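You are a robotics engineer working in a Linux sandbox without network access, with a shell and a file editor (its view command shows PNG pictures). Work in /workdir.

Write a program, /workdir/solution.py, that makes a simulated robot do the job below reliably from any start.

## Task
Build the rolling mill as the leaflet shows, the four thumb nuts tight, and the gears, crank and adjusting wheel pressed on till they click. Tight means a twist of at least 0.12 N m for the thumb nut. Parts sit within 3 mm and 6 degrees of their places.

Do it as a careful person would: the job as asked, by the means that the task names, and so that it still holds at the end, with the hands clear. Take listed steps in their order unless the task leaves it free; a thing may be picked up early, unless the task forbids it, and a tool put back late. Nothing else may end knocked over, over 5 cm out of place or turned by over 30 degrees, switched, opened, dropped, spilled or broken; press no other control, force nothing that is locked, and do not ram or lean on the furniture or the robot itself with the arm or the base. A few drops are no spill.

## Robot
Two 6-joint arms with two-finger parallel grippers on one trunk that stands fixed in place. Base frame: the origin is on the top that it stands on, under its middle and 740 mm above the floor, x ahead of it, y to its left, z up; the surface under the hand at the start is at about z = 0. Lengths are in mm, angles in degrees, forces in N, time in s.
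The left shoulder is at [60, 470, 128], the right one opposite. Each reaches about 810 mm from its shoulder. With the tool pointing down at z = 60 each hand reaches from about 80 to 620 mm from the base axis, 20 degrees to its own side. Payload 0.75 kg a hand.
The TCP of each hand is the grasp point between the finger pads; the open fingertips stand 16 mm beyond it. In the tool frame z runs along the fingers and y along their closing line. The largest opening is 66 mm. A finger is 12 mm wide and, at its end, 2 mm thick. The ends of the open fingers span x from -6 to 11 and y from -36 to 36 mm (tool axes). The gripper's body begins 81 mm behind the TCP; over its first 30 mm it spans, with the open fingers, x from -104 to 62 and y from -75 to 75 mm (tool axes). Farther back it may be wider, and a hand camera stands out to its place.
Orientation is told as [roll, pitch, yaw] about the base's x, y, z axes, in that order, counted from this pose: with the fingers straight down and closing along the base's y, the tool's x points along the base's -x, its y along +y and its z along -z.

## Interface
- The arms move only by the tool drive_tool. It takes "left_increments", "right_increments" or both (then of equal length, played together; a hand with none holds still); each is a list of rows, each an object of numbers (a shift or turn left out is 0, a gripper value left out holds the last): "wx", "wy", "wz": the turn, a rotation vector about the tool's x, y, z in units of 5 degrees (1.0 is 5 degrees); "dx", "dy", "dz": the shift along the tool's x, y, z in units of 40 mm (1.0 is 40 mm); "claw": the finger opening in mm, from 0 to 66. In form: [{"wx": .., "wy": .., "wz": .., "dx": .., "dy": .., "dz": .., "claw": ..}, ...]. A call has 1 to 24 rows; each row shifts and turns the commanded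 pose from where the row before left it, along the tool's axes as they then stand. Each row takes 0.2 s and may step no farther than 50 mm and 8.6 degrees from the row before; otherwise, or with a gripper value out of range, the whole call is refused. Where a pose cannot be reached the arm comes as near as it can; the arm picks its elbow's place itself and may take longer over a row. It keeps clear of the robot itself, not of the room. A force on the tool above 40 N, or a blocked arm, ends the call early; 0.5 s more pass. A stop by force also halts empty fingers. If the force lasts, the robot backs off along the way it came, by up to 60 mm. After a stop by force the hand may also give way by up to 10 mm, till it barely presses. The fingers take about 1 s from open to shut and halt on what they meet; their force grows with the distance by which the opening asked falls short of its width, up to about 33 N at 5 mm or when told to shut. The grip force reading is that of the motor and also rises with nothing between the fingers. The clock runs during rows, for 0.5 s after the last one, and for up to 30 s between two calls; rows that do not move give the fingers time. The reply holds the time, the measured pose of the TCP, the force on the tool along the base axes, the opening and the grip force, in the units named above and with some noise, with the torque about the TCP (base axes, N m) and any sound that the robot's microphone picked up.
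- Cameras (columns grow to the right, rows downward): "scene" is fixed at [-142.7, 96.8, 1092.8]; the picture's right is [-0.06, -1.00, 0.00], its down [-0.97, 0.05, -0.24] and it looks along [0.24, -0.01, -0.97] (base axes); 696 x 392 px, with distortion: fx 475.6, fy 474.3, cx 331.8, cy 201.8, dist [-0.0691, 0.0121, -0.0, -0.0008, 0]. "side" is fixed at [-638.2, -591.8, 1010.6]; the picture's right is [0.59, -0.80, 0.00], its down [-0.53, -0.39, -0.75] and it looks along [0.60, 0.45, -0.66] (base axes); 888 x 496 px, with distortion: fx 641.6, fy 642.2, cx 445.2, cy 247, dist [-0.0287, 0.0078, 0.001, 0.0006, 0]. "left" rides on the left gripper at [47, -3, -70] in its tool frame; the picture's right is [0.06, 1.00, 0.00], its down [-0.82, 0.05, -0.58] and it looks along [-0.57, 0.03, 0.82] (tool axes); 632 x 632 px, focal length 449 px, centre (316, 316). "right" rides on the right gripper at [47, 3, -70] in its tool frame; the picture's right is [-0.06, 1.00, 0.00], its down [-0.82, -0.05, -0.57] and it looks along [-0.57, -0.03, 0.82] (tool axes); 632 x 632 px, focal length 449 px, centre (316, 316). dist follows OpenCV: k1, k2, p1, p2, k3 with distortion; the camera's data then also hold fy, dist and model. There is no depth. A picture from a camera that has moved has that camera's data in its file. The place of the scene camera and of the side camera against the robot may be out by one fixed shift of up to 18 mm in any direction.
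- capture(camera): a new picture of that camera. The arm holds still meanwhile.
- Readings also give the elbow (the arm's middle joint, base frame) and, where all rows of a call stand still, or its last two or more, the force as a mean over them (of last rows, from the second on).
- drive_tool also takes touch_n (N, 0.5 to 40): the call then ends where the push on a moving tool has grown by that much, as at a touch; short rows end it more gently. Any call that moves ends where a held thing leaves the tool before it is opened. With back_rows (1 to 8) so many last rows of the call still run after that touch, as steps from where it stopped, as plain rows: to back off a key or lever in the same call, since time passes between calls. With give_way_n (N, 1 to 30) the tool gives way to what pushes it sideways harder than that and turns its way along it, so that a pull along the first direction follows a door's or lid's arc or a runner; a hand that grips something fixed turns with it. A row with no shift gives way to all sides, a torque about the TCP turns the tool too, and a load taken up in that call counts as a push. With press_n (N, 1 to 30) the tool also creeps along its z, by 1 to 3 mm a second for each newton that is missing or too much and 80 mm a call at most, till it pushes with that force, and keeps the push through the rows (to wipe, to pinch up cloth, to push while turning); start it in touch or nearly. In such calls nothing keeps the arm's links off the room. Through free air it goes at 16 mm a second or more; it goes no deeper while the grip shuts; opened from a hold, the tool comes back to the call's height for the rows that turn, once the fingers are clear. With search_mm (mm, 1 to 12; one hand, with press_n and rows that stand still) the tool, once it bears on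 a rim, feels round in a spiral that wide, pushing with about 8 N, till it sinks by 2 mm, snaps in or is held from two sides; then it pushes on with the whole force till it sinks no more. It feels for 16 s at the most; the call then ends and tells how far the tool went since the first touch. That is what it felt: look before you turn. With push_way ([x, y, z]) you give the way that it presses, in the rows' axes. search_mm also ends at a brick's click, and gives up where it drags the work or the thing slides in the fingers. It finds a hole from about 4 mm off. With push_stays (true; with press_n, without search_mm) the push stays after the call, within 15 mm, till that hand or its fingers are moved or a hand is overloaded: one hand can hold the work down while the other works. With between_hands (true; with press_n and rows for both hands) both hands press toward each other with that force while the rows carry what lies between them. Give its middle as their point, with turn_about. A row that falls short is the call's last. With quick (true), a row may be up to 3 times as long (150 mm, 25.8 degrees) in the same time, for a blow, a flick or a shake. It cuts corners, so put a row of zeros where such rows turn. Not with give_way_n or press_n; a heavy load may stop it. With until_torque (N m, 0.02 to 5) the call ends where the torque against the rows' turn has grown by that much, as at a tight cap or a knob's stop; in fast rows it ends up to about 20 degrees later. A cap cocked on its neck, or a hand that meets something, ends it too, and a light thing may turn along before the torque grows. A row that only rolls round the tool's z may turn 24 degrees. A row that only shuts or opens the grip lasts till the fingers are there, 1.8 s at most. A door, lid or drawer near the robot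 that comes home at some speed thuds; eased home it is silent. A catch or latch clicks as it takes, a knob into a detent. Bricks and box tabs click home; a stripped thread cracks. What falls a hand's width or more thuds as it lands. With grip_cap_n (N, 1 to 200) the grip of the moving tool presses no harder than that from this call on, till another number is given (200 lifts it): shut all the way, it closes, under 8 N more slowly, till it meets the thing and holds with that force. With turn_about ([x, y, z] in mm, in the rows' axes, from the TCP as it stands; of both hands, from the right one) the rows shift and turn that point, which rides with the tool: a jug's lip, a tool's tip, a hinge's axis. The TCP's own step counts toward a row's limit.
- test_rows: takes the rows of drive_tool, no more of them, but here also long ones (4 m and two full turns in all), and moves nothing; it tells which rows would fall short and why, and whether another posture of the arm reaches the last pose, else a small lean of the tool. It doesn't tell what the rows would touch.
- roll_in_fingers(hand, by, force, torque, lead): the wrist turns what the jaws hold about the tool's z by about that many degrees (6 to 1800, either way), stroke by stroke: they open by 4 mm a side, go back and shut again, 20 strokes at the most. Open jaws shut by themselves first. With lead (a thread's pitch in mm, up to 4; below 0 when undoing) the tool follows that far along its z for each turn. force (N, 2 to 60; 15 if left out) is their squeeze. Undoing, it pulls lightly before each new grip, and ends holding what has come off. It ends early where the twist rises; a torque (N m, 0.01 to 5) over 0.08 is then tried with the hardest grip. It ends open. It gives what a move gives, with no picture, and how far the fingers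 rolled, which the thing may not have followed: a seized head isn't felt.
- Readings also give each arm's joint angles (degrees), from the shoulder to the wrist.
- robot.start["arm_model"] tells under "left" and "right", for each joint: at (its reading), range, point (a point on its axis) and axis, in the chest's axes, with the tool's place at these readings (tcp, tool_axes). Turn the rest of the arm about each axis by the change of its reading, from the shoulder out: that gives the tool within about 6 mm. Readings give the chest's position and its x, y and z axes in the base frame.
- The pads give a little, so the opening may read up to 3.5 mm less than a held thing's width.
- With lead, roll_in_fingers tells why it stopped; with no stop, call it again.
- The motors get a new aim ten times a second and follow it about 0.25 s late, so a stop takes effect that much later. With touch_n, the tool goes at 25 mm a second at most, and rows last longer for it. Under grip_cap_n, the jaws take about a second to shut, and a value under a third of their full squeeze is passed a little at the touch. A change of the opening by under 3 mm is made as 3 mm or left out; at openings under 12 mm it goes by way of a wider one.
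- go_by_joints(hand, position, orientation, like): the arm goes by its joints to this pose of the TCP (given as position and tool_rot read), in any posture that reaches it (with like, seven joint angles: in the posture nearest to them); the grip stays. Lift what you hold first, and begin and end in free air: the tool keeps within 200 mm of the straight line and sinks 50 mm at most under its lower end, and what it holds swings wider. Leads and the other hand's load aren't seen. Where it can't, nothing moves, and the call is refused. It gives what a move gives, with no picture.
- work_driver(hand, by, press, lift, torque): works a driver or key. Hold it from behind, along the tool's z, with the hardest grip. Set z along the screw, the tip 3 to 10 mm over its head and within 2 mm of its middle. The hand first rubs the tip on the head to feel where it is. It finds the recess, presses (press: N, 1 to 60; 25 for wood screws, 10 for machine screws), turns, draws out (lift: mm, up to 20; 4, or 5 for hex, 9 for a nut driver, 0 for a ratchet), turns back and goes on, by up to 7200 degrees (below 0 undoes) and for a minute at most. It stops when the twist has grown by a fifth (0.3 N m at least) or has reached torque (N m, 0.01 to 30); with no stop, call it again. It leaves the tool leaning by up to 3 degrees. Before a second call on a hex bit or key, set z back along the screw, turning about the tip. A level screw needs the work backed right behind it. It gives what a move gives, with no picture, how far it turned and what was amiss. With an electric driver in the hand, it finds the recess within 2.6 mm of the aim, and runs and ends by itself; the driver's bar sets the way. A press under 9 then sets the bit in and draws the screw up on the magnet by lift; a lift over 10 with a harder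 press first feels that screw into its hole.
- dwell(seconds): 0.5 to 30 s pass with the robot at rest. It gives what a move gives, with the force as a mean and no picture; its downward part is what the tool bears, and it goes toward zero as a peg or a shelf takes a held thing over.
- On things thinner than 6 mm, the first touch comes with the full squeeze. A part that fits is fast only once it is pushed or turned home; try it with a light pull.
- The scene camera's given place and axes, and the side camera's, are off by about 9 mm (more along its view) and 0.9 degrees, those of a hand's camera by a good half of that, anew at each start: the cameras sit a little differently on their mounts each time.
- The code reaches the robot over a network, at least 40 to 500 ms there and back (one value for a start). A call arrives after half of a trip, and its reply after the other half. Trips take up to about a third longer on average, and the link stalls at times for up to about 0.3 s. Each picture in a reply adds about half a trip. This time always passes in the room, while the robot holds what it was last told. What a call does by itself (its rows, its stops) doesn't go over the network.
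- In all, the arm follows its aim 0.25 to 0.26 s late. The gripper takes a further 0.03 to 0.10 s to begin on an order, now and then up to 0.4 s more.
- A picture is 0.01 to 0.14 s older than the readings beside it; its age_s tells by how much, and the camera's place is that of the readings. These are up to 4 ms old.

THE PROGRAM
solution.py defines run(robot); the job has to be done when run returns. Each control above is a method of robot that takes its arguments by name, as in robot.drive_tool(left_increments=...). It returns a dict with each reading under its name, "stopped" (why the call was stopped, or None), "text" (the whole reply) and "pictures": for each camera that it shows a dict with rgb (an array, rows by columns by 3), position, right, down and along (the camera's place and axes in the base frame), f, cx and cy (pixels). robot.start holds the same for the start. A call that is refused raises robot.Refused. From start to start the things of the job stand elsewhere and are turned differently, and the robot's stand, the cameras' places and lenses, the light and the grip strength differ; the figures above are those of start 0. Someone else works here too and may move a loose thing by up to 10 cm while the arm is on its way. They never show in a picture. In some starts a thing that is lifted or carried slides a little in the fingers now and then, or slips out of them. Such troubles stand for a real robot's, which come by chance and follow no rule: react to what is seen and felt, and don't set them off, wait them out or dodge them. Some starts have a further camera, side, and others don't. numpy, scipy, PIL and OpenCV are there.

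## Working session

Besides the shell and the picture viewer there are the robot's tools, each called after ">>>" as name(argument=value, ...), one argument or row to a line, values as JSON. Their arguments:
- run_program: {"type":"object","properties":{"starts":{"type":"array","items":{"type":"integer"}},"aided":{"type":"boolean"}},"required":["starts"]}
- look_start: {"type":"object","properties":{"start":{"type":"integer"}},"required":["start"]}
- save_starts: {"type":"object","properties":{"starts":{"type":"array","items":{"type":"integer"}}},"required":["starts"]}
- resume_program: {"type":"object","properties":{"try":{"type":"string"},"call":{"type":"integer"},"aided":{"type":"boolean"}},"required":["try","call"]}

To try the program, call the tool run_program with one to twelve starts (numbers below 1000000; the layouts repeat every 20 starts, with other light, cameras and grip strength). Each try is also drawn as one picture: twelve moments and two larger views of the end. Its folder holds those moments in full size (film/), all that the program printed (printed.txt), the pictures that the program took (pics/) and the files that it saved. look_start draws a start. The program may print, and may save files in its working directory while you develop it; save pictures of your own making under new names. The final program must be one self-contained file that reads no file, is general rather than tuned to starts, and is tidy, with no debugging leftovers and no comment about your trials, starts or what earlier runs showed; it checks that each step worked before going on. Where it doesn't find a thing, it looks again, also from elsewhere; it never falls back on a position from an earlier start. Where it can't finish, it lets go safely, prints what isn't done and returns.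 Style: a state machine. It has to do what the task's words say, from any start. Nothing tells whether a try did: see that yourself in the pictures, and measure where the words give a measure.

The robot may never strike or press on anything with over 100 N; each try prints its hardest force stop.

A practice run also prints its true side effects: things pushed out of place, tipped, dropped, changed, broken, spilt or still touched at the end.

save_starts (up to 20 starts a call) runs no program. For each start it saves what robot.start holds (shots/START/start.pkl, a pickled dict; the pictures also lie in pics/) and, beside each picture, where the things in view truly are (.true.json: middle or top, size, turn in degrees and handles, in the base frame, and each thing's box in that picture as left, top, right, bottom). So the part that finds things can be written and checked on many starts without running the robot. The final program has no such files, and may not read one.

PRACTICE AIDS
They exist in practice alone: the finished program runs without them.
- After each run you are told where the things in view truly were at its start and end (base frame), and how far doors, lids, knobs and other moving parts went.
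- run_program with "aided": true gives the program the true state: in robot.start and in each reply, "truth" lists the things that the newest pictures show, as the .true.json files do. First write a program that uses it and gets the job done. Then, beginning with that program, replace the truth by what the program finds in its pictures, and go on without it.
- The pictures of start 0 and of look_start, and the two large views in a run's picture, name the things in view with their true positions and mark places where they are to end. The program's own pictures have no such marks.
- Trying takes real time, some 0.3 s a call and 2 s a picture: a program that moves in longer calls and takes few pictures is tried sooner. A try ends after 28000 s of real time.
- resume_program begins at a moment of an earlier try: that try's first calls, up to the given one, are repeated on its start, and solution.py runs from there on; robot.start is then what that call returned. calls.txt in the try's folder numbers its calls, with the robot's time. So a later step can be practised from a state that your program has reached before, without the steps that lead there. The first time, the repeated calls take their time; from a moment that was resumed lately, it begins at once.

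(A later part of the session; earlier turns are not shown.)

```bash
cd /workdir; cat src/55_joints.py src/60_hand.py
```

```text
# ---------------------------------------------------------------- the arms' kinematics
# A posture is the six angles waist, shoulder, elbow, forearm roll, wrist pitch and wrist roll.

UPPER_ARM = np.array([59.55, 0, 300.0])
FOREARM, HAND_LENGTH = 300.0, 199.7
JOINT_RANGE = np.array([[-175, -104, 2, -175, -105, -175], [175, 70, 178, 175, 126, 175]])
STIFFNESS = np.array([0.75, 2.4, 2.4, 0.2, 0.65, 0.2])  # N m a degree
DOWNWARD = turn(Y, 180)


class Joints(Node):
    """An arm's joints: their readings, and the offsets by which the true angles differ from them."""

    def __init__(self, belief, sign):
        super().__init__(belief, None, np.zeros(6), spread(*[2.5] * 6))
        self.sign = sign
        self.shoulder = np.array([60, -470 * sign, 128.0])
        self.axes = [sign * Z, Y, Y, sign * X, Y, sign * X]
        self.read = np.zeros(6)

    def chain(self, angles):
        """The pose of each joint's link, and last the tool's."""
        links = [shift(*self.shoulder), np.eye(4), shift(*UPPER_ARM) @ turn(Y, -90), shift(FOREARM), np.eye(4), np.eye(4)]
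        poses = [np.eye(4)]
        for link, axis, angle in zip(links, self.axes, angles):
            poses.append(poses[-1] @ link @ turn(axis, angle))
        return poses[1:] + [poses[-1] @ shift(HAND_LENGTH) @ turn(Y, 90)]

    def place(self, angles):
        return self.chain(angles)[-1]

    def solve(self, pose, wrist_up):
        """The angles that put the tool at a pose, with the wrist bent down or up; None beyond reach."""
        wrist = apply(pose, -HAND_LENGTH * Z) - self.shoulder
        out, span, upper = np.hypot(*wrist[:2]), np.linalg.norm(wrist), np.linalg.norm(UPPER_ARM)
        cosine = (upper ** 2 + span ** 2 - FOREARM ** 2) / (2 * upper * span)
        if abs(cosine) > 1:
            return None
        lean = np.arctan2(out, wrist[2]) - np.arccos(cosine)
        waist, shoulder, slope = np.degrees([
            np.arctan2(wrist[1], wrist[0]), lean - np.arctan2(UPPER_ARM[0], UPPER_ARM[2]),
            np.arctan2(upper * np.cos(lean) - wrist[2], out - upper * np.sin(lean))])
        rest = turn(Y, -slope) @ turn(Z, -waist) @ pose @ turn(Y, -90)
        bend = -1 if wrist_up else 1
        roll, pitch, spin = np.degrees([
            np.arctan2(bend * rest[1, 0], -bend * rest[2, 0]), bend * np.arccos(np.clip(rest[0, 0], -1, 1)),
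            np.arctan2(bend * rest[0, 1], bend * rest[0, 2])])
        return np.array([self.sign * waist, shoulder, slope - shoulder + 90, self.sign * roll, pitch, self.sign * spin])

    def nearest(self, pose, like):
        """Of the angles that put the tool at a pose, those nearest to `like`; None beyond reach."""
        both = [self.solve(pose, wrist_up) for wrist_up in (False, True)]
        return None if both[0] is None else min(both, key=lambda angles: np.abs(angles - like).sum())

    def screws(self, angles):
        """The twist in the base frame that one degree of each joint gives the tool."""
        return np.column_stack([carried(link) @ np.r_[0, 0, 0, axis] for link, axis in zip(self.chain(angles), self.axes)])

    def yielding(self, angles, force, behind=0.0):
        """By how much the joints give way to a force that acts so far behind the TCP."""
        point = apply(self.place(angles), -behind * Z)
        return np.r_[np.degrees(force), np.cross(point, force)] @ self.screws(angles) / 1000 / STIFFNESS

    @property
    def pose(self):
        return self.place(self.read + self.local)

    def own_rates(self):
        return self.screws(self.read + self.local)

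    def nudge(self, twist):
        self.local = self.local + twist


# ---------------------------------------------------------------- one arm with its gripper and camera

LENS = shift(47, 0, -70) @ turn(Y, -35.1) @ turn(Z, 90)
LENS_SKEW = 3.43
MOUNT_DOUBT = spread(4, 4, 7, 0.5, 0.5, 0.5)
SLACK_DOUBT = spread(0.5, 0.5, 0.5, 0.12, 0.12, 0.12)
FINGERTIP = 17.0
# A finger's corners: far side at the root, both ends of the tip, and the outer edge that faces the camera.
FINGER = np.array([(-23.6, 6.2, -44), (-1.1, -0.1, 17.6), (7.6, -0.1, 17.6), (8.7, 1.9, 17.6), (15, 15.8, -14)])
BODY = np.array([(x, y, -98, 20) for x in (-18, 8) for y in range(-58, 59, 29)]
                + [(0, 0, -135, 40), (0, 0, -170, 38), (0, 0, -205, 45), (-55, 0, -118, 26), (-88, 0, -118, 30),
                   (49, 0, -72, 14)])
HAND_WEIGHT = 4.6
LEAST_PLAY = np.array([0.23, 0.12, 0.1, 0.08, 0.1, 0.25])
# What it costs to start a joint at all and to turn it back, against squared errors in units of their tolerance.
START_COST = np.array([0.3, 0.3, 0.3, 0.03, 0.03, 0.1])
TURN_BACK_COST = np.array([1.5, 2.5, 2.5, 0.2, 0.2, 0.8])
SUBSETS = np.array(list(itertools.product((False, True), repeat=6)))


class Setback(Exception):
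    """A step did not go as planned."""


def finger_corners(width):
    return [(FINGER + [0, width / 2, 0]) * [1, side, 1] for side in (-1, 1)]


class Hand:
    """Moves an arm so that its true pose, not just its command, gets where it is wanted."""

    def __init__(self, robot, side, belief):
        self.robot, self.side = robot, side
        sign = 1 if side == "right" else -1
        self.joints = Joints(belief, sign)
        self.tool = Node(belief, self.joints, np.eye(4), SLACK_DOUBT)
        self.camera = Node(belief, self.tool, turn(Z, sign * LENS_SKEW) @ LENS, MOUNT_DOUBT)
        self.held = None
        self.heard = ""
        self.note(robot.start)
        self.last_look = self.joints.read
        # A joint is commanded beyond where it is wanted: by its sag, by the `slack` of its friction, by a learned `lead`.
        self.wanted, self.slack, self.lead = self.joints.read, np.zeros(6), np.zeros(6)
        self.force = np.zeros(3)
        self.aim = self.joints.place(self.joints.read)

    def note(self, reply):
        """Takes in the readings of a reply."""
        angles = np.delete(reply[self.side + "_joint angles"], 2)
        pose = shift(*reply[self.side + "_position"])
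        pose[:3, :3] = Rotation.from_euler("xyz", reply[self.side + "_tool_rot"], degrees=True).as_matrix()
        self.joints.read = self.refined(angles, pose @ DOWNWARD)
        self.width = reply[self.side + "_grip_width"]
        self.heard += reply["text"]
        return reply

    def refined(self, angles, pose):
        """Joint readings, made as fine as the reading of the tool's pose."""
        now = self.joints.place(angles)
        scale = np.array([1, 1, 1, 2, 2, 2])
        rates = scale[:, None] * (carried(inverse(now)) @ self.joints.screws(angles))
        return angles + np.linalg.solve(rates.T @ rates + 0.02 * np.eye(6), rates.T @ (scale * to_twist(inverse(now) @ pose)))

    def posture(self, pose, like=None):
        """The readings at which the tool truly has a pose; None where it can't get there."""
        target = pose @ inverse(self.tool.local)
        angles = self.joints.solve(target, False)
        if angles is None:
            return None
        if like is not None:
            angles = self.joints.nearest(target, like)
        elif abs(angles[3]) > 90:
            angles = self.joints.solve(target, True)
        angles = angles - self.joints.local
        free = np.all((angles > JOINT_RANGE[0] + 3) & (angles < JOINT_RANGE[1] - 3)) and angles[2] > 22
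        return angles if free else None

    def pose_at(self, posture):
        return self.joints.place(posture + self.joints.local) @ self.tool.local

    def hull(self, width=None):
        """Balls (middle and radius, in the tool's axes) that cover the hand and what it holds."""
        points = []
        for corners in finger_corners(self.width if width is None else width):
            points += [np.linspace(corners[a], corners[b], 6) for a, b in ((1, 0), (3, 4))]
        if self.held is not None:
            edges = self.held.kind.shape.table[:, :3]
            points.append(apply(self.held.local, edges[::len(edges) // 40]))
        points = np.vstack(points)
        return np.vstack([BODY, np.column_stack([points, np.ones(len(points))])])

    def sag(self, posture):
        weight = 0 if self.held is None else self.held.kind.weight
        return self.joints.yielding(posture, -HAND_WEIGHT * Z, 100) + self.joints.yielding(posture, -weight * Z - self.force)

    def play(self, posture):
        """How far each joint's command may stray before the joint follows it."""
        return LEAST_PLAY + 0.6 * np.abs(self.joints.yielding(posture, -HAND_WEIGHT * Z, 100))

    def resume(self, pose):
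        """Sends the arm to a pose by an order that is not relative, so that its command is known again."""
        angles = self.posture(pose, self.joints.read)
        if angles is None:
            angles = self.joints.read
        self.force = np.zeros(3)
        self.wanted, self.lead = angles, np.zeros(6)
        self.slack = np.clip(angles - self.joints.read, -self.play(angles), self.play(angles))
        command = angles - self.sag(angles) + self.slack
        self.aim = self.joints.place(command)
        orientation = Rotation.from_matrix((self.aim @ DOWNWARD)[:3, :3]).as_euler("xyz", degrees=True)
        self.note(self.robot.go_by_joints(hand=self.side, position=self.aim[:3, 3].tolist(),
                                          orientation=orientation.tolist(), like=np.insert(command, 2, 0).tolist()))
        self.catch_up()

    def drive(self, rows, **options):
        for first in range(0, len(rows), 24):
            reply = self.note(self.robot.drive_tool(**{self.side + "_increments": rows[first:first + 24]}, **options))
            if reply["stopped"] or "out of reach" in reply["text"]:
                self.aim, self.wanted = self.joints.place(self.joints.read), self.joints.read
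                raise Setback(f"the {self.side} arm was stopped: {reply['stopped'] or 'out of reach'}")

    def rows_to(self, posture):
        """The rows that command the arm on to a posture."""
        self.wanted = posture
        aim = self.joints.place(posture - self.sag(posture) + self.slack + self.lead)
        gap, angle = apart(self.aim, aim)
        count = int(max(gap / 49, angle / 8.4)) + 1
        rows = []
        for pose in [between(self.aim, aim, (k + 1) / count) for k in range(count)]:
            twist = to_twist(inverse(self.aim) @ pose) / [40, 40, 40, 5, 5, 5]
            rows.append(dict(zip(("dx", "dy", "dz", "wx", "wy", "wz"), twist.tolist())))
            self.aim = pose
        return rows

    def steer(self, postures, claw=None):
        """Plays a path through free air."""
        rows = []
        for posture in postures:
            play = self.play(posture)
            self.slack = np.clip(self.slack + 4 * (posture - self.wanted), -play, play)
            rows += self.rows_to(posture)
        if claw is not None:
            rows[0]["claw"] = float(claw)
        self.drive(rows + [{}])
        self.catch_up()

    def catch_up(self):
        """Learns by how much the joints trail where they are wanted."""
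        self.lead = np.clip(self.lead + self.wanted - self.joints.read, -4, 4)
        self.wanted = self.joints.read

    def glide(self, goal, step=15, claw=None):
        """Goes straight to a pose through free air."""
        start = self.pose_at(self.wanted)
        gap, angle = apart(start, goal)
        count = int(max(gap / step, angle / 6)) + 1
        postures = [self.wanted]
        for k in range(count):
            postures.append(self.posture(between(start, goal, (k + 1) / count), postures[-1]))
            if postures[-1] is None:
                raise Setback(f"a pose is out of the {self.side} arm's reach")
        self.steer(postures[1:], claw)

    @property
    def work(self):
        """What has to be in the right place, in the tool's axes: the held part, else the tool."""
        return np.eye(4) if self.held is None else self.held.local

    def error(self, goal, posture=None):
        """The twist that takes the work to where it is with the tool at `goal`."""
        pose = self.tool.pose if posture is None else self.pose_at(posture)
        return to_twist(inverse(pose @ self.work) @ goal @ self.work)

    def inch(self, goal, tolerance):
        """A short move toward a pose, by those joints that friction hinders least; tells their steps."""
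        start, play = self.wanted, self.play(self.wanted)
        error = self.error(goal, start) / tolerance
        rates = carried(inverse(self.pose_at(start) @ self.work)) @ self.joints.screws(start + self.joints.local) / tolerance[:, None]
        free = rates * SUBSETS[:, None, :]
        steps = np.linalg.solve(free.transpose(0, 2, 1) @ free + 0.05 * np.eye(6), (error @ free)[..., None])[..., 0]
        loose = np.clip(0.5 - 0.5 * np.sign(steps) * self.slack / play, 0, 1)
        costs = np.sum((steps @ rates.T - error) ** 2 + SUBSETS * (START_COST + loose * TURN_BACK_COST), axis=1)
        step = steps[np.argmin(costs)]
        sense = np.sign(step)
        self.slack = self.slack + sense * np.maximum(0.6 * play - sense * self.slack, 0)
        count = int(apart(self.pose_at(start), goal)[0] / 3) + 2
        self.drive(sum((self.rows_to(start + step * (k + 1) / count) for k in range(count)), []) + [{}])
        return step

    def settle(self, goal, tolerance, tries=8):
        """Corrects in small moves through free air till the work is within a tolerance; tells whether it is."""
        for _ in range(tries):
            if np.abs(self.error(goal) / tolerance).max() < 1.3:
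                return True
            before = self.joints.read
            step = self.inch(goal, tolerance)
            self.catch_up()
            sense, play = np.sign(step), self.play(before)
            stuck = (step != 0) & ((self.joints.read - before) * sense < 0.4 * np.abs(step))
            shortfall = np.where((step != 0) & ~stuck, sense * play - self.slack, 0)
            self.slack, self.lead = self.slack + shortfall + 0.15 * play * sense * stuck, self.lead - shortfall
        return np.abs(self.error(goal) / tolerance).max() < 1.3

    def feed(self, goal, step, tolerance):
        """Goes straight to a pose in touch with something, till it is held up; tells how far short it stays."""
        start = self.pose_at(self.wanted)
        way, count = -(goal @ self.work)[:3, 2], int(apart(start, goal)[0] / step) + 1
        depth = (goal - start)[:3, 3] @ way
        for k in reversed(range(count)):
            stage = shift(*(-way * depth * k / count)) @ goal
            self.inch(stage, tolerance)
            if (self.pose_at(self.wanted) - self.tool.pose)[:3, 3] @ way > 4.5:
                break
        return (goal - self.tool.pose)[:3, 3] @ way

    def grip(self, width):
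        self.drive([{"claw": float(width)}, {}])

    def snap(self):
        """A picture of this hand's camera, and the joint readings that go with it."""
        picture = self.robot.capture(camera=self.side)["pictures"][self.side]
        pose = shift(*picture["position"])
        pose[:3, :3] = Rotation.from_matrix(np.column_stack([picture[way] for way in ("right", "down", "along")])).as_matrix()
        self.joints.read = self.refined(self.joints.read, pose @ inverse(turn(Z, self.joints.sign * LENS_SKEW) @ LENS))
        return picture, self.joints.read

    def view(self, picture, read):
        """A picture as a view from where the camera is believed to have been, with the fingers masked."""
        kept = np.exp(-np.abs(read - self.last_look).sum() / 80)
        self.joints.read = self.last_look = read
        self.tool.local = from_twist(kept * to_twist(self.tool.local))
        self.tool.fade(kept, (1 - kept ** 2) * SLACK_DOUBT)
        view = View(picture, self.camera.pose)
        for corners, side in zip(finger_corners(self.width), (-1, 1)):
            outline = view.project(apply(self.tool.pose, np.vstack([corners, corners[-1] + [0, side * 80, 0]])))
            below = [[outline[-1, 0], 1500], outline[0] + 3 * (outline[0] - outline[1])]
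            polygon = np.vstack([outline, below]).astype(np.int32)
            cv2.fillPoly(view.blind, [polygon], 1)
            cv2.polylines(view.blind, [polygon], True, 1, 9)
        return view

    def find_mount(self, picture):
        """Learns from the outline of the open fingers how the camera sits on the gripper."""
        fingers = Shape(2.0)
        for corners in finger_corners(self.width):
            for a, b in ((0, 1), (1, 2), (3, 4)):
                fingers.line(corners[a], corners[b])
        view = View(picture, self.camera.pose)
        _, known, noise = self.tool.belief.relation(self.camera, self.tool)
        fit = view.locate(fingers, self.tool.pose, known + noise)
        if fit.score > 0.6:
            self.tool.belief.learn(self.camera, self.tool, fit)
        return fit.score > 0.6
```

```bash
cd /workdir; cat src/70_bench.py src/80_steps.py src/90_machine.py
```

```text
# ---------------------------------------------------------------- the bench: looking and getting about

RESTING_DOUBT = spread(4, 4, 0.4, 0.15, 0.15, 6)
MARGIN = 14.0
ELBOW_ROOM = 552.0
WORK_AREA = (-60, -440), (400, 440)
STOCK = {BEARING: 2, SPACER: 2, PRESSURE: 2, YOKE: 1, CRANK: 1, NUT: 4, WHEEL: 1, GEAR: 2, GROOVED: 1, PLAIN: 1}
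TRAYS = {"left": (BEARING, SPACER, PRESSURE, YOKE), "right": (CRANK, NUT, WHEEL, GEAR, GROOVED, PLAIN)}
USUAL_HEADINGS = range(-114, -65, 6)


def fixtures():
    """The robot's mast and arm bases, and the room that is left to the leaflet behind the work."""
    mast, bases, leaflet = Shape(), Shape(), Shape()
    mast.rods += [(2, np.array([15.0, 0, 0]), 110, 50), (2, np.array([0.0, 0, 110]), 600, 40)]
    for y in (-470, 470):
        bases.rods += [(2, np.array([60.0, y, 0]), 25, 100), (2, np.array([60.0, y, 25]), 140, 60)]
    for z in range(0, 250, 50):
        leaflet.solid((325 + 0.4 * z, -190, z), (480, 300, z + 50))
    return mast, bases, leaflet


def viewpoint(target, distance, bearing, tilt=0.0):
    """The tool's pose from which the camera sees `target` just beyond the fingertips, looking toward `bearing`."""
    sight = apply(LENS, distance * unit(np.array([0, -0.2, 1])))
    return shift(*target) @ turn(Z, bearing) @ turn(Y, -tilt) @ DOWNWARD @ shift(*-sight)


class Bench:
    """The things on the bench, and the two hands that look at them and move among them."""

    def __init__(self, robot):
        self.belief = Belief()
        self.hands = {side: Hand(robot, side, self.belief) for side in ("left", "right")}
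        self.fixtures = fixtures()
        self.frame = None
        self.things = []

    def view(self, hand, shot=None):
        return hand.view(*(shot or hand.snap()))

    def stage(self, view, hand, but=None):
        """Tells a view where its camera is now believed to be, and what stands in the way."""
        view.pose = hand.camera.pose
        view.standing = [(thing.kind.shape, thing.pose) for thing in self.things if thing is not but]

    def sight(self, view, hand, thing):
        """Finds a thing near where it is expected and learns from it; None if the view doesn't show that place."""
        self.stage(view, hand, thing)
        _, known, noise = self.belief.relation(hand.camera, thing)
        fit = view.locate(thing.kind.shape, thing.pose, known + noise + spread(0.3, 0.3, 0.3, 0.1, 0.1, 0.1))
        if fit.seen < 100:
            return None
        found = fit.score > thing.kind.least - 0.12
        if found:
            self.belief.learn(hand.camera, thing, fit)
        return found

    def discover(self, view, hand, kinds, levels, headings):
        """Admits the parts that a view shows and that are still missing, each as the kind that fits it best."""
        self.stage(view, hand)
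        found = []
        for kind, level in itertools.product(filter(self.missing, kinds), levels):
            angles = headings if kind.period >= 180 else range(0, int(kind.period) + 1, 6)
            for pose in view.search(kind, *WORK_AREA, level, angles, 3 + 2 * STOCK[kind]):
                rates = carried(inverse(pose)) @ self.belief.rates(hand.camera)
                doubt = RESTING_DOUBT + rates @ self.belief.doubt @ rates.T
                fit = view.locate(kind.shape, pose, doubt)
                if fit.seen > 120 and view.bears_out(kind, fit):
                    found.append((kind, fit, level))
        taken = [(thing.kind.shape, thing.pose) for thing in self.things]
        for kind, fit, level in sorted(found, key=lambda entry: -entry[1].score * entry[1].seen ** 0.1):
            core = apply(fit.pose, kind.shape.core)
            if all(shape.distance(apply(inverse(pose), core)).min() > 0 for shape, pose in taken):
                taken.append((kind.shape, fit.pose))
                if self.missing(kind):
                    self.admit(hand, kind, fit, level)

    def admit(self, hand, kind, fit, level=TRAY_FLOOR, doubt=RESTING_DOUBT):
        """Makes a fit a known thing."""
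        pose = shift(*fit.pose[:2, 3], level + kind.rest) @ turn(Z, heading(fit.pose))
        thing = Thing(self.belief, kind, pose, doubt + spread(30, 30, 0, 0, 0, 0))
        self.things.append(thing)
        self.belief.learn(hand.camera, thing, fit)
        return thing

    def loose(self, kind):
        return [thing for thing in self.things if thing.kind is kind and thing.parent is None]

    def missing(self, kind):
        return STOCK[kind] - sum(thing.kind is kind for thing in self.things)

    def clearances(self, hand, postures, hull, but=None):
        """For each posture, how far a hull stays from each obstacle."""
        chains = [hand.joints.chain(posture + hand.joints.local) for posture in postures]
        points, radii = np.array([apply(chain[-1], hull[:, :3]) for chain in chains]), hull[:, 3]
        columns = [ELBOW_ROOM - np.abs([chain[2][1, 3] for chain in chains]), np.min(points[..., 2] - radii, axis=1) - TRAY_FLOOR]
        obstacles = [(shape, np.eye(4)) for shape in self.fixtures]
        obstacles += [(thing.kind.shape, thing.pose) for thing in self.things if thing not in (hand.held, but)]
        for shape, pose in obstacles:
            columns.append(np.min(shape.distance(apply(inverse(pose), points)) - radii, axis=1))
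        return np.column_stack(columns)

    def crowding(self, hand, pose, hull=None, but=None):
        """How badly a pose falls short of keeping clear of everything; infinite if it can't be reached."""
        posture = hand.posture(pose)
        if posture is None:
            return np.inf
        gaps = self.clearances(hand, [posture], hand.hull() if hull is None else hull, but)
        return np.sum(np.maximum(MARGIN - gaps, 0) ** 2)

    def route(self, hand, goal):
        """Postures from here to a pose, along the lowest of several arches that keeps clear."""
        first, last, hull = hand.wanted, hand.posture(goal), hand.hull()
        if last is None:
            raise Setback(f"a pose is out of the {hand.side} arm's reach")
        needed = np.minimum(self.clearances(hand, [first, last], hull).min(axis=0) - 1, MARGIN)

        def stops(shares):
            yield 0, []
            for height, share in itertools.product((35, 80, 140), shares):
                posture = first + share * (last - first)
                posture = hand.posture(raised(hand.pose_at(posture), height), posture)
                if posture is not None:
                    yield height + 40, [posture]

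        best = np.inf, None
        for (_, early), (_, late) in sorted(itertools.product(stops((0.15, 0, 0.35)), stops((0.85, 1, 0.6))),
                                            key=lambda pair: pair[0][0] + pair[1][0]):
            corners, path = [first] + early + late + [last], []
            for a, b in zip(corners, corners[1:]):
                gap, angle = apart(hand.pose_at(a), hand.pose_at(b))
                path += list(np.linspace(a, b, int(max(gap / 24, angle / 7, np.abs(b - a).max() / 7)) + 2)[1:])
            shortfall = np.maximum(needed - self.clearances(hand, path, hull).min(axis=0), 0).sum()
            if shortfall < best[0]:
                best = shortfall, path
            if shortfall == 0:
                break
        return best[1]

    def travel(self, hand, goal, claw=None):
        hand.steer(self.route(hand, goal), claw)

    def bearing(self, hand, target):
        return np.degrees(np.arctan2(*(target - hand.joints.shoulder)[1::-1]))

    def park(self, hand):
        self.travel(hand, shift(310, -400 * hand.joints.sign, 230) @ DOWNWARD)

    def look_from(self, hand, target, distance, bearing, tilt=0.0):
        """A picture of a place from a given side; None where the hand can't go."""
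        pose = viewpoint(target, distance, bearing, tilt)
        if self.crowding(hand, pose) > 0:
            return None
        self.travel(hand, pose)
        return hand.snap()

    def find_frame(self, view, hand):
        """Finds the frame in a view of an arm whose errors are still unknown."""
        self.stage(view, hand, self.frame)
        fits = []
        for pose in view.search(PLINTH, (40, -130), (330, 170), 0, range(-180, 0, 6), 6):
            rates = carried(inverse(pose)) @ self.belief.rates(hand.camera)
            doubt = RESTING_DOUBT + rates @ self.belief.doubt @ rates.T
            rough = view.fit(PLINTH.shape, pose, doubt, blurs=(10, 8, 6, 5, 4, 3, 2, 2))
            fits.append(view.fit(FRAME.shape, pose, doubt, rough.pose, blurs=(6, 5, 4, 3, 2, 1.5, 1, 1, 0.8)))
        best = max(fits, key=lambda fit: fit.score, default=None)
        if best is None or best.score < 0.5 or best.seen < 600:
            return False
        if self.frame is None:
            self.frame = self.admit(hand, FRAME, best, level=0, doubt=spread(0, 0, 0.3, 0.1, 0.1, 20))
        else:
            self.belief.learn(hand.camera, self.frame, best)
        return True

    def calibrate(self, hand):
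        """Looks at the frame from several sides, which tells its place and the arm's errors."""
        target, shots, mounted, found = np.array([165.0, 25, 50]), [], False, False
        for distance, swing, tilt in ((310, 0, 0), (280, 0, 25), (250, -35, -10), (250, 35, -10), (230, -75, 0),
                                      (230, 75, 0), (200, 0, 12)):
            shot = self.look_from(hand, target, distance, self.bearing(hand, target) + swing, tilt)
            if shot is None:
                continue
            mounted = mounted or hand.find_mount(shot[0])
            view = self.view(hand, shot)
            if (found and self.sight(view, hand, self.frame)) or self.find_frame(view, hand):
                found, target = True, apply(self.frame.pose, 65 * Z)
                shots.append(shot)
        if len(shots) < 3:
            raise Setback(f"the {hand.side} camera does not find the frame")

    def take_stock(self, hand):
        """Looks over a hand's tray till its parts are all found."""
        side = -hand.joints.sign
        for x, bearing in ((100, 0), (190, 0), (200, -35 * side), (90, -60 * side)):
            shot = self.look_from(hand, np.array([x, 235 * side, 15]), 270, bearing, -22)
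            if shot is None:
                continue
            view = self.view(hand, shot)
            for thing in self.things:
                self.sight(view, hand, thing)
            self.discover(view, hand, TRAYS[hand.side], [TRAY_FLOOR], USUAL_HEADINGS)
            if not any(map(self.missing, TRAYS[hand.side])):
                break
# ---------------------------------------------------------------- the leaflet

@dataclasses.dataclass
class Hold:
    """How a kind of part is gripped: its width, the fingertips' height on it, and the tool's possible turns."""
    width: float
    tip: float
    bearing: float
    pitches: tuple = (0,)
    pad: float = 3.0

    def grips(self):
        """The tool's poses in the part's axes."""
        return [shift(z=self.tip) @ turn(Z, self.bearing) @ turn(Y, pitch) @ DOWNWARD @ shift(-self.pad, 0, -FINGERTIP)
                for pitch in self.pitches]


HOLDS = {BEARING: Hold(18, 4, 90), SPACER: Hold(18, 16.5, 90), PRESSURE: Hold(18, 12, 90), YOKE: Hold(30, 2, 0),
         PLAIN: Hold(32, -5, 180), GROOVED: Hold(32, -5, 180), NUT: Hold(21, 2.5, 0, pad=0),
         GEAR: Hold(32, 1.5, 0, (12, 20, 28)), CRANK: Hold(20.6, 1.5, 180, (12, 20, 28)),
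         WHEEL: Hold(44, 13, 0, (0, -12, -22, 12, 22))}


@dataclasses.dataclass(eq=False)
class Step:
    """A part goes along its own -z to a seat in the frame's axes.

    It is guided over the last `stroke` of that way, is clear of everything at `reach`, and is let
    go `early` where the fingers have no room to go on.
    """
    kind: Kind
    side: str
    seat: np.ndarray
    stroke: float
    reach: float
    early: float = 0.0


def over_posts(kind, x, level, early=0.0):
    return Step(kind, "left", shift(x, 0, level), POST_TOP - level, POST_TOP - level, early)


def into_bearings(kind, level):
    return Step(kind, "right", shift(z=level), 16, POST_TOP + 16 - level)


def leaflet():
    return [over_posts(BEARING, 40, 50), over_posts(BEARING, -40, 50), into_bearings(PLAIN, 70),
            over_posts(SPACER, 40, 70, 1.0), over_posts(SPACER, -40, 70, 1.0), into_bearings(GROOVED, 103),
            over_posts(PRESSURE, 40, 103, 4.5), over_posts(PRESSURE, -40, 103, 4.5), over_posts(YOKE, 0, 124)]


def alike(kind):
    """The turns about its z that leave a part as it was."""
    return [turn(Z, angle) for angle in range(0, 360, int(kind.period) or 15)]
# ---------------------------------------------------------------- the state machine

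HELD_DOUBT = spread(1.5, 1.0, 1.5, 1.5, 3.0, 1.5)
SEATED_DOUBT = spread(0.5, 0.5, 1.5, 0.7, 0.7, 0.7)


class Assembly:
    """Takes the leaflet's steps in order.  Each state is a method that returns the next one."""

    def __init__(self, robot):
        self.bench = Bench(robot)
        self.steps = leaflet()
        self.hand = self.part = self.grip = self.seat = None

    @property
    def step(self):
        return self.steps[0]

    def survey(self):
        bench, (left, right) = self.bench, self.bench.hands.values()
        for hand in (left, right):
            hand.resume(raised(hand.tool.pose, 20))
        for hand, other in ((right, left), (left, right)):
            bench.park(other)
            bench.calibrate(hand)
            bench.take_stock(hand)
        self.hand = left
        return self.choose

    def awkwardness(self, hand, poses, width, but=None):
        """How crowded some poses of a hand are, and how far they twist its wrist."""
        cost = sum(self.bench.crowding(hand, pose, hand.hull(width), but) for pose in poses)
        return cost if np.isinf(cost) else cost + np.sum((hand.posture(poses[0])[[3, 5]] / 40) ** 2)

    def best_seat(self, hand, grip):
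        """Of the step's equal seats, the one that suits a grip best, and its awkwardness."""
        step, options = self.step, []
        for spin in alike(step.kind):
            poses = [self.bench.frame.pose @ step.seat @ spin @ shift(z=height) @ grip for height in (step.early, step.reach + 6)]
            options.append((self.awkwardness(hand, poses, HOLDS[step.kind].width + 8), step.seat @ spin))
        return min(options, key=lambda option: option[0])

    def choose(self):
        """Picks the part for the next step and the way to grip it."""
        if not self.steps:
            return None
        hand, hold = self.bench.hands[self.step.side], HOLDS[self.step.kind]
        if hand is not self.hand:
            self.bench.park(self.hand)
        self.hand, options = hand, []
        for part, upright in itertools.product(self.bench.loose(self.step.kind), hold.grips()):
            grips = [spin @ upright for spin in alike(part.kind)]
            costs = [self.awkwardness(hand, [part.pose @ grip], hold.width + 14, part) for grip in grips]
            options.append((min(costs) + self.best_seat(hand, upright)[0], part, grips[np.argmin(costs)]))
        cost, self.part, self.grip = min(options, key=lambda option: option[0], default=(np.inf, None, None))
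        if np.isinf(cost):
            raise Setback(f"there is no {self.step.kind.name} within reach")
        return self.reach

    def reach(self):
        """Brings the open fingers down round the part, looking again on the way."""
        bench, hand, part = self.bench, self.hand, self.part
        bench.travel(hand, raised(part.pose @ self.grip, 70), claw=66)
        part.fade(1.0, spread(2, 2, 0, 0, 0, 3))
        if not bench.sight(bench.view(hand), hand, part):
            raise Setback(f"the {part.kind.name} is not where it was")
        hand.glide(raised(part.pose @ self.grip, 28), claw=HOLDS[part.kind].width + 14)
        hand.settle(raised(part.pose @ self.grip, 22), within=1.0)
        if not bench.sight(bench.view(hand), hand, part):
            raise Setback(f"the {part.kind.name} is not where it was")
        hand.glide(raised(part.pose @ self.grip, 4), step=8)
        hand.settle(part.pose @ self.grip, within=0.6)
        return self.grasp

    def grasp(self):
        """Shuts the fingers on the part, lifts it, and sees how it lies in them."""
        bench, hand, part = self.bench, self.hand, self.part
        hand.grip(0)
        if not -5 < hand.width - HOLDS[part.kind].width < 2.5:
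            raise Setback(f"the fingers did not close on the {part.kind.name}")
        part.attach(hand.tool, inverse(self.grip), carried(self.grip) @ HELD_DOUBT @ carried(self.grip).T)
        hand.held = part
        hand.glide(raised(hand.tool.pose, 45))
        hand.tool.fade(0.7, 0.5 * SLACK_DOUBT)
        if not bench.sight(bench.view(hand), hand, part):
            raise Setback(f"the {part.kind.name} is not seen in the fingers")
        return self.carry

    def before_seat(self, height):
        """The tool's pose that holds the part so far short of its seat."""
        return self.bench.frame.pose @ self.seat @ shift(z=height) @ inverse(self.part.local)

    def carry(self):
        bench, hand = self.bench, self.hand
        self.seat = self.best_seat(hand, inverse(self.part.local))[1]
        poses = [self.before_seat(self.step.reach + spare) for spare in (28, 22, 16, 11, 6)]
        bench.travel(hand, next((pose for pose in poses if hand.posture(pose) is not None), poses[-1]))
        return self.align

    def watch(self):
        """A new look at the held part and at the mill."""
        bench, hand = self.bench, self.hand
        view = bench.view(hand)
        self.part.fade(1.0, 0.05 * carried(self.grip) @ HELD_DOUBT @ carried(self.grip).T)
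        if not bench.sight(view, hand, self.part):
            raise Setback(f"the {self.part.kind.name} is not seen in the fingers")
        bench.sight(view, hand, bench.frame)
        for thing in bench.things:
            if thing.parent is bench.frame:
                bench.sight(view, hand, thing)

    def align(self):
        """Lines the part up just before it meets its guide."""
        hand, step = self.hand, self.step
        self.watch()
        if step.reach > step.stroke:
            hand.settle(self.before_seat(step.reach + 6), within=1.0)
        hand.glide(self.before_seat(step.stroke + 8), step=10)
        for _ in range(4):
            hand.settle(self.before_seat(step.stroke + 3))
            self.watch()
            if max(apart(hand.tool.pose, self.before_seat(step.stroke + 3))) < 0.6:
                break
        return self.lower

    def lower(self):
        """Slides the part down to its seat."""
        hand, step = self.hand, self.step
        short = hand.feed(self.before_seat(step.stroke - 5), 4)
        if short < 3:
            short = hand.feed(self.before_seat(step.early), 12)
        if short < 3 and not step.early:
            hand.feed(self.before_seat(-2), 4)
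        self.watch()
        if short > 3:
            raise Setback(f"the {step.kind.name} does not go down")
        return self.release

    def release(self):
        hand, part = self.hand, self.part
        away = self.before_seat(self.step.reach + 8)
        hand.grip(HOLDS[part.kind].width + 10)
        hand.held = None
        part.attach(self.bench.frame, self.seat, SEATED_DOUBT)
        hand.glide(away)
        hand.tool.fade(0.7, 0.5 * SLACK_DOUBT)
        return self.check

    def check(self):
        bench, hand, part = self.bench, self.hand, self.part
        hand.grip(66)
        view = bench.view(hand)
        bench.sight(view, hand, bench.frame)
        if not bench.sight(view, hand, part) or apart(part.local, self.seat)[0] > 2:
            raise Setback(f"the {part.kind.name} is not on its seat")
        self.steps.pop(0)
        return self.choose
```

```bash
cd /workdir; cat dev/hooks.py dev/x_run.py dev/build.py; cat dev/x_fric.py
```

```text
# ======== dev hooks
import time, pickle, traceback, os
np.set_printoptions(precision=2,suppress=True,linewidth=200)
LOG=open('log.txt','w'); T0=time.time(); DBG=dict(n=0,view=None,truth=None,calls=0,items=[],shots=[])
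def log(*a):
    print('[%4d %4.0f]'%(DBG['calls'],time.time()-T0),*a,file=LOG,flush=True)
class Spy:
    def __init__(s,r): s._r=r; s.start=r.start; s.Refused=r.Refused; DBG['truth']=r.start.get('truth')
    def __getattr__(s,n):
        f=getattr(s._r,n)
        def g(**k):
            DBG['calls']+=1
            r=f(**k)
            if r.get('truth'): DBG['truth']=r['truth']
            extra=[l for l in r['text'].splitlines() if not l.startswith(('t:','left_','right_','chest','left joints','right joints','truth'))]
            if extra and n!='capture': log('  <%s>'%n,' | '.join(extra)[:400])
            DBG['last']=r
            return r
        return g
def flush_view():
    v=DBG['view']
    if v is None: return
    im=cv2.resize((255*(v.rgb/255.)**.7).astype(np.uint8),None,fx=1.5,fy=1.5,interpolation=cv2.INTER_CUBIC)
    for c in cv2.findContours(v.blind,cv2.RETR_LIST,cv2.CHAIN_APPROX_SIMPLE)[0]: cv2.polylines(im,[(c*1.5).astype(np.int32)],True,(0,80,255),1)
    for px,t in DBG['items']:
        for u,k in zip(px,t):
            q=(u+.5)*1.5-.5; cv2.circle(im,(int(q[0]*8),int(q[1]*8)),5,(0,255,0) if k>.5 else (255,0,255),-1,cv2.LINE_8,3)
    cv2.imwrite('v%04d.jpg'%v.call,im[::-1,::-1,::-1],[1,88]); DBG['items']=[]; DBG['view']=None
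def mark(v,shape,pose):
    P,A,rows=v.visible(shape,pose)
    if len(P):
        px,n,_,_=v.linearise(pose,P,A); DBG['items'].append((px,v.match(px,n,shape.table[rows,13],.8)[1]))
def wrap(cls,name):
    def deco(fn):
        old=getattr(cls,name); setattr(cls,name,lambda *a,**k: fn(old,*a,**k)); return fn
    return deco
@wrap(Hand,'view')
def _(old,self,*a):
    flush_view(); v=old(self,*a); v.call=DBG['calls']; DBG['view']=v; return v
@wrap(View,'locate')
def _(old,self,shape,prior,doubt):
    f=old(self,shape,prior,doubt); DBG['fit']=f; DBG['prior']=prior
    if self is DBG['view'] and f.seen>=100: mark(self,shape,f.pose)
    return f
@wrap(Bench,'sight')
def _(old,self,view,hand,thing,*a,**k):
    r=old(self,view,hand,thing,*a,**k); f=DBG['fit']
    if r is not None: log('   sight',hand.side[0],thing.kind.name,r,'%.2f %4.0f'%(f.score,f.seen),to_twist(inverse(DBG['prior'])@f.pose))
    return r
@wrap(Bench,'admit')
def _(old,self,hand,kind,fit,*a,**k):
    mark(DBG['view'],kind.shape,fit.pose); t=old(self,hand,kind,fit,*a,**k)
    log('   admit',kind.name,'%.2f %4.0f'%(fit.score,fit.seen),t.pose[:3,3],'%.1f'%heading(t.pose)); return t
@wrap(Hand,'settle')
def _(old,self,goal,*a,**k):
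    c=DBG['calls']; g0=self.error(goal); r=old(self,goal,*a,**k)
    log('   settle',self.side[0],g0.round(1),'->',self.error(goal).round(1),DBG['calls']-c,'calls',r); return r
@wrap(Bench,'travel')
def _(old,self,hand,goal,*a,**k):
    r=old(self,hand,goal,*a,**k); log('   travel',hand.side[0],goal[:3,3],'off',to_twist(inverse(goal)@hand.tool.pose),'q',hand.joints.read.round(0)); return r
def dev_run(robot,main):
    try: main(Spy(robot))
    except Exception:
        log(traceback.format_exc()); print(traceback.format_exc()[-900:])
    finally: flush_view(); print('real %.0f s, %d calls'%(time.time()-T0,DBG['calls']))
@wrap(Hand,'drive')
def _(old,self,*a,**k):
    try: return old(self,*a,**k)
    finally:
        r=DBG['last']; ARM.append((DBG['calls'],self.side,DBG.get('state'),self.held.kind.name if self.held else None,self.wanted+self.lead+self.slack-self.sag(self.wanted),self.joints.read,np.sign(self.slack),self.wanted,r.get(self.side+'_wrist_force'),r.get(self.side+'_wrist_torque'),self.lead))
        if DBG.get('feeding'): log('     feed lag',self.error(self.pose_at(self.wanted)).round(1),'dq',(self.wanted-self.joints.read).round(1),'F',r.get(self.side+'_wrist_force'))
ARM=[]
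@wrap(Hand,'feed')
def _(old,self,goal,*a,**k):
    DBG['feeding']=1
    try: r=old(self,goal,*a,**k)
    finally: DBG['feeding']=0
    log('   feed short %.1f'%r); return r
@wrap(Hand,'grip')
def _(old,self,w):
    old(self,w); log('   grip',w,'->',self.width,DBG['last'].get(self.side+'_gripper_force'))
def machine(robot,prepare=None):
    m=Assembly(robot); st=m.survey; DBG['m']=m
    if prepare: prepare(m)
    try:
      while st:
        DBG['state']=st.__name__; extra=''
        if m.part is not None and m.part.parent is m.hand.tool: extra='inhand %s'%to_twist(m.part.local@m.grip)
        if m.part is not None and m.seat is not None and st.__name__ in('lower','release','check','choose'): extra+=' off seat %s'%to_twist(inverse(m.bench.frame.pose@m.seat)@m.part.pose)
        log('==',st.__name__,m.step.kind.name if m.steps else '',extra)
        try: st=st()
        except Setback as e: log('SETBACK',e); print('SETBACK',st.__name__,e); break
    finally: pickle.dump(ARM,open('arm.pkl','wb'))
def run(robot): dev_run(robot,machine)
"""build.py [dev files...]: src/* (+ dev hooks) -> solution.py"""
import glob,sys
s=''.join(open(f).read().rstrip()+'\n\n\n' for f in sorted(glob.glob('/workdir/src/*.py')))
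for f in sys.argv[1:]: s+=open('/workdir/dev/'+f).read()+'\n\n'
open('/workdir/solution.py','w').write(s.rstrip()+'\n')
print(len(s.splitlines()),'lines')
def main(robot):
    b=Bench(robot); L,h=b.hands['left'],b.hands['right']; rng=np.random.default_rng(int(h.joints.read[0]*10)%1000)
    for x in (L,h): x.resume(raised(x.tool.pose,20))
    b.park(L); tol=np.array([.5,.5,1.5,.5,.5,.5]); out=[]
    def catch(g):
        e=g*(h.wanted-h.joints.read); h.lead=h.lead+e; h.wanted=h.wanted-e
    def plain(goal,k,n=1):
        q=h.posture(goal,h.wanted); p=h.play(q); q0=h.wanted
        h.slack=np.clip(h.slack+k*(q-q0),-p,p); h.drive(sum((h.rows_to(q0+(q-q0)*(i+1)/n) for i in range(n)),[])+[{}])
    V={'lsq1':(lambda g:h.inch(g,tol),1),'lsq.6':(lambda g:h.inch(g,tol),.6),'slack2':(lambda g:plain(g,2),.6),'cart':(lambda g:plain(g,0),.8),'slack1slow':(lambda g:plain(g,1,5),.6)}
    for k in range(4):
      for name,(move,g) in V.items():
        while 1:
            T=shift(rng.uniform(130,220),rng.uniform(-110,0),185)@turn(Z,rng.uniform(-30,130))@DOWNWARD
            if h.posture(raised(T,34)) is not None: break
        b.travel(h,raised(T,30)); e=[]
        for z in (22,16,12,9,6,3.5,1,-1.5,-4):
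            move(raised(T,z)); e.append(np.r_[(raised(T,z)-h.tool.pose)[:3,3],h.error(raised(T,z))[3:]])
            if z>0: catch(g)
        out.append((name,np.array(e))); h.catch_up(); h.glide(raised(T,30))
    pickle.dump(out,open('d.pkl','wb'))
def run(robot): dev_run(robot,main)
```

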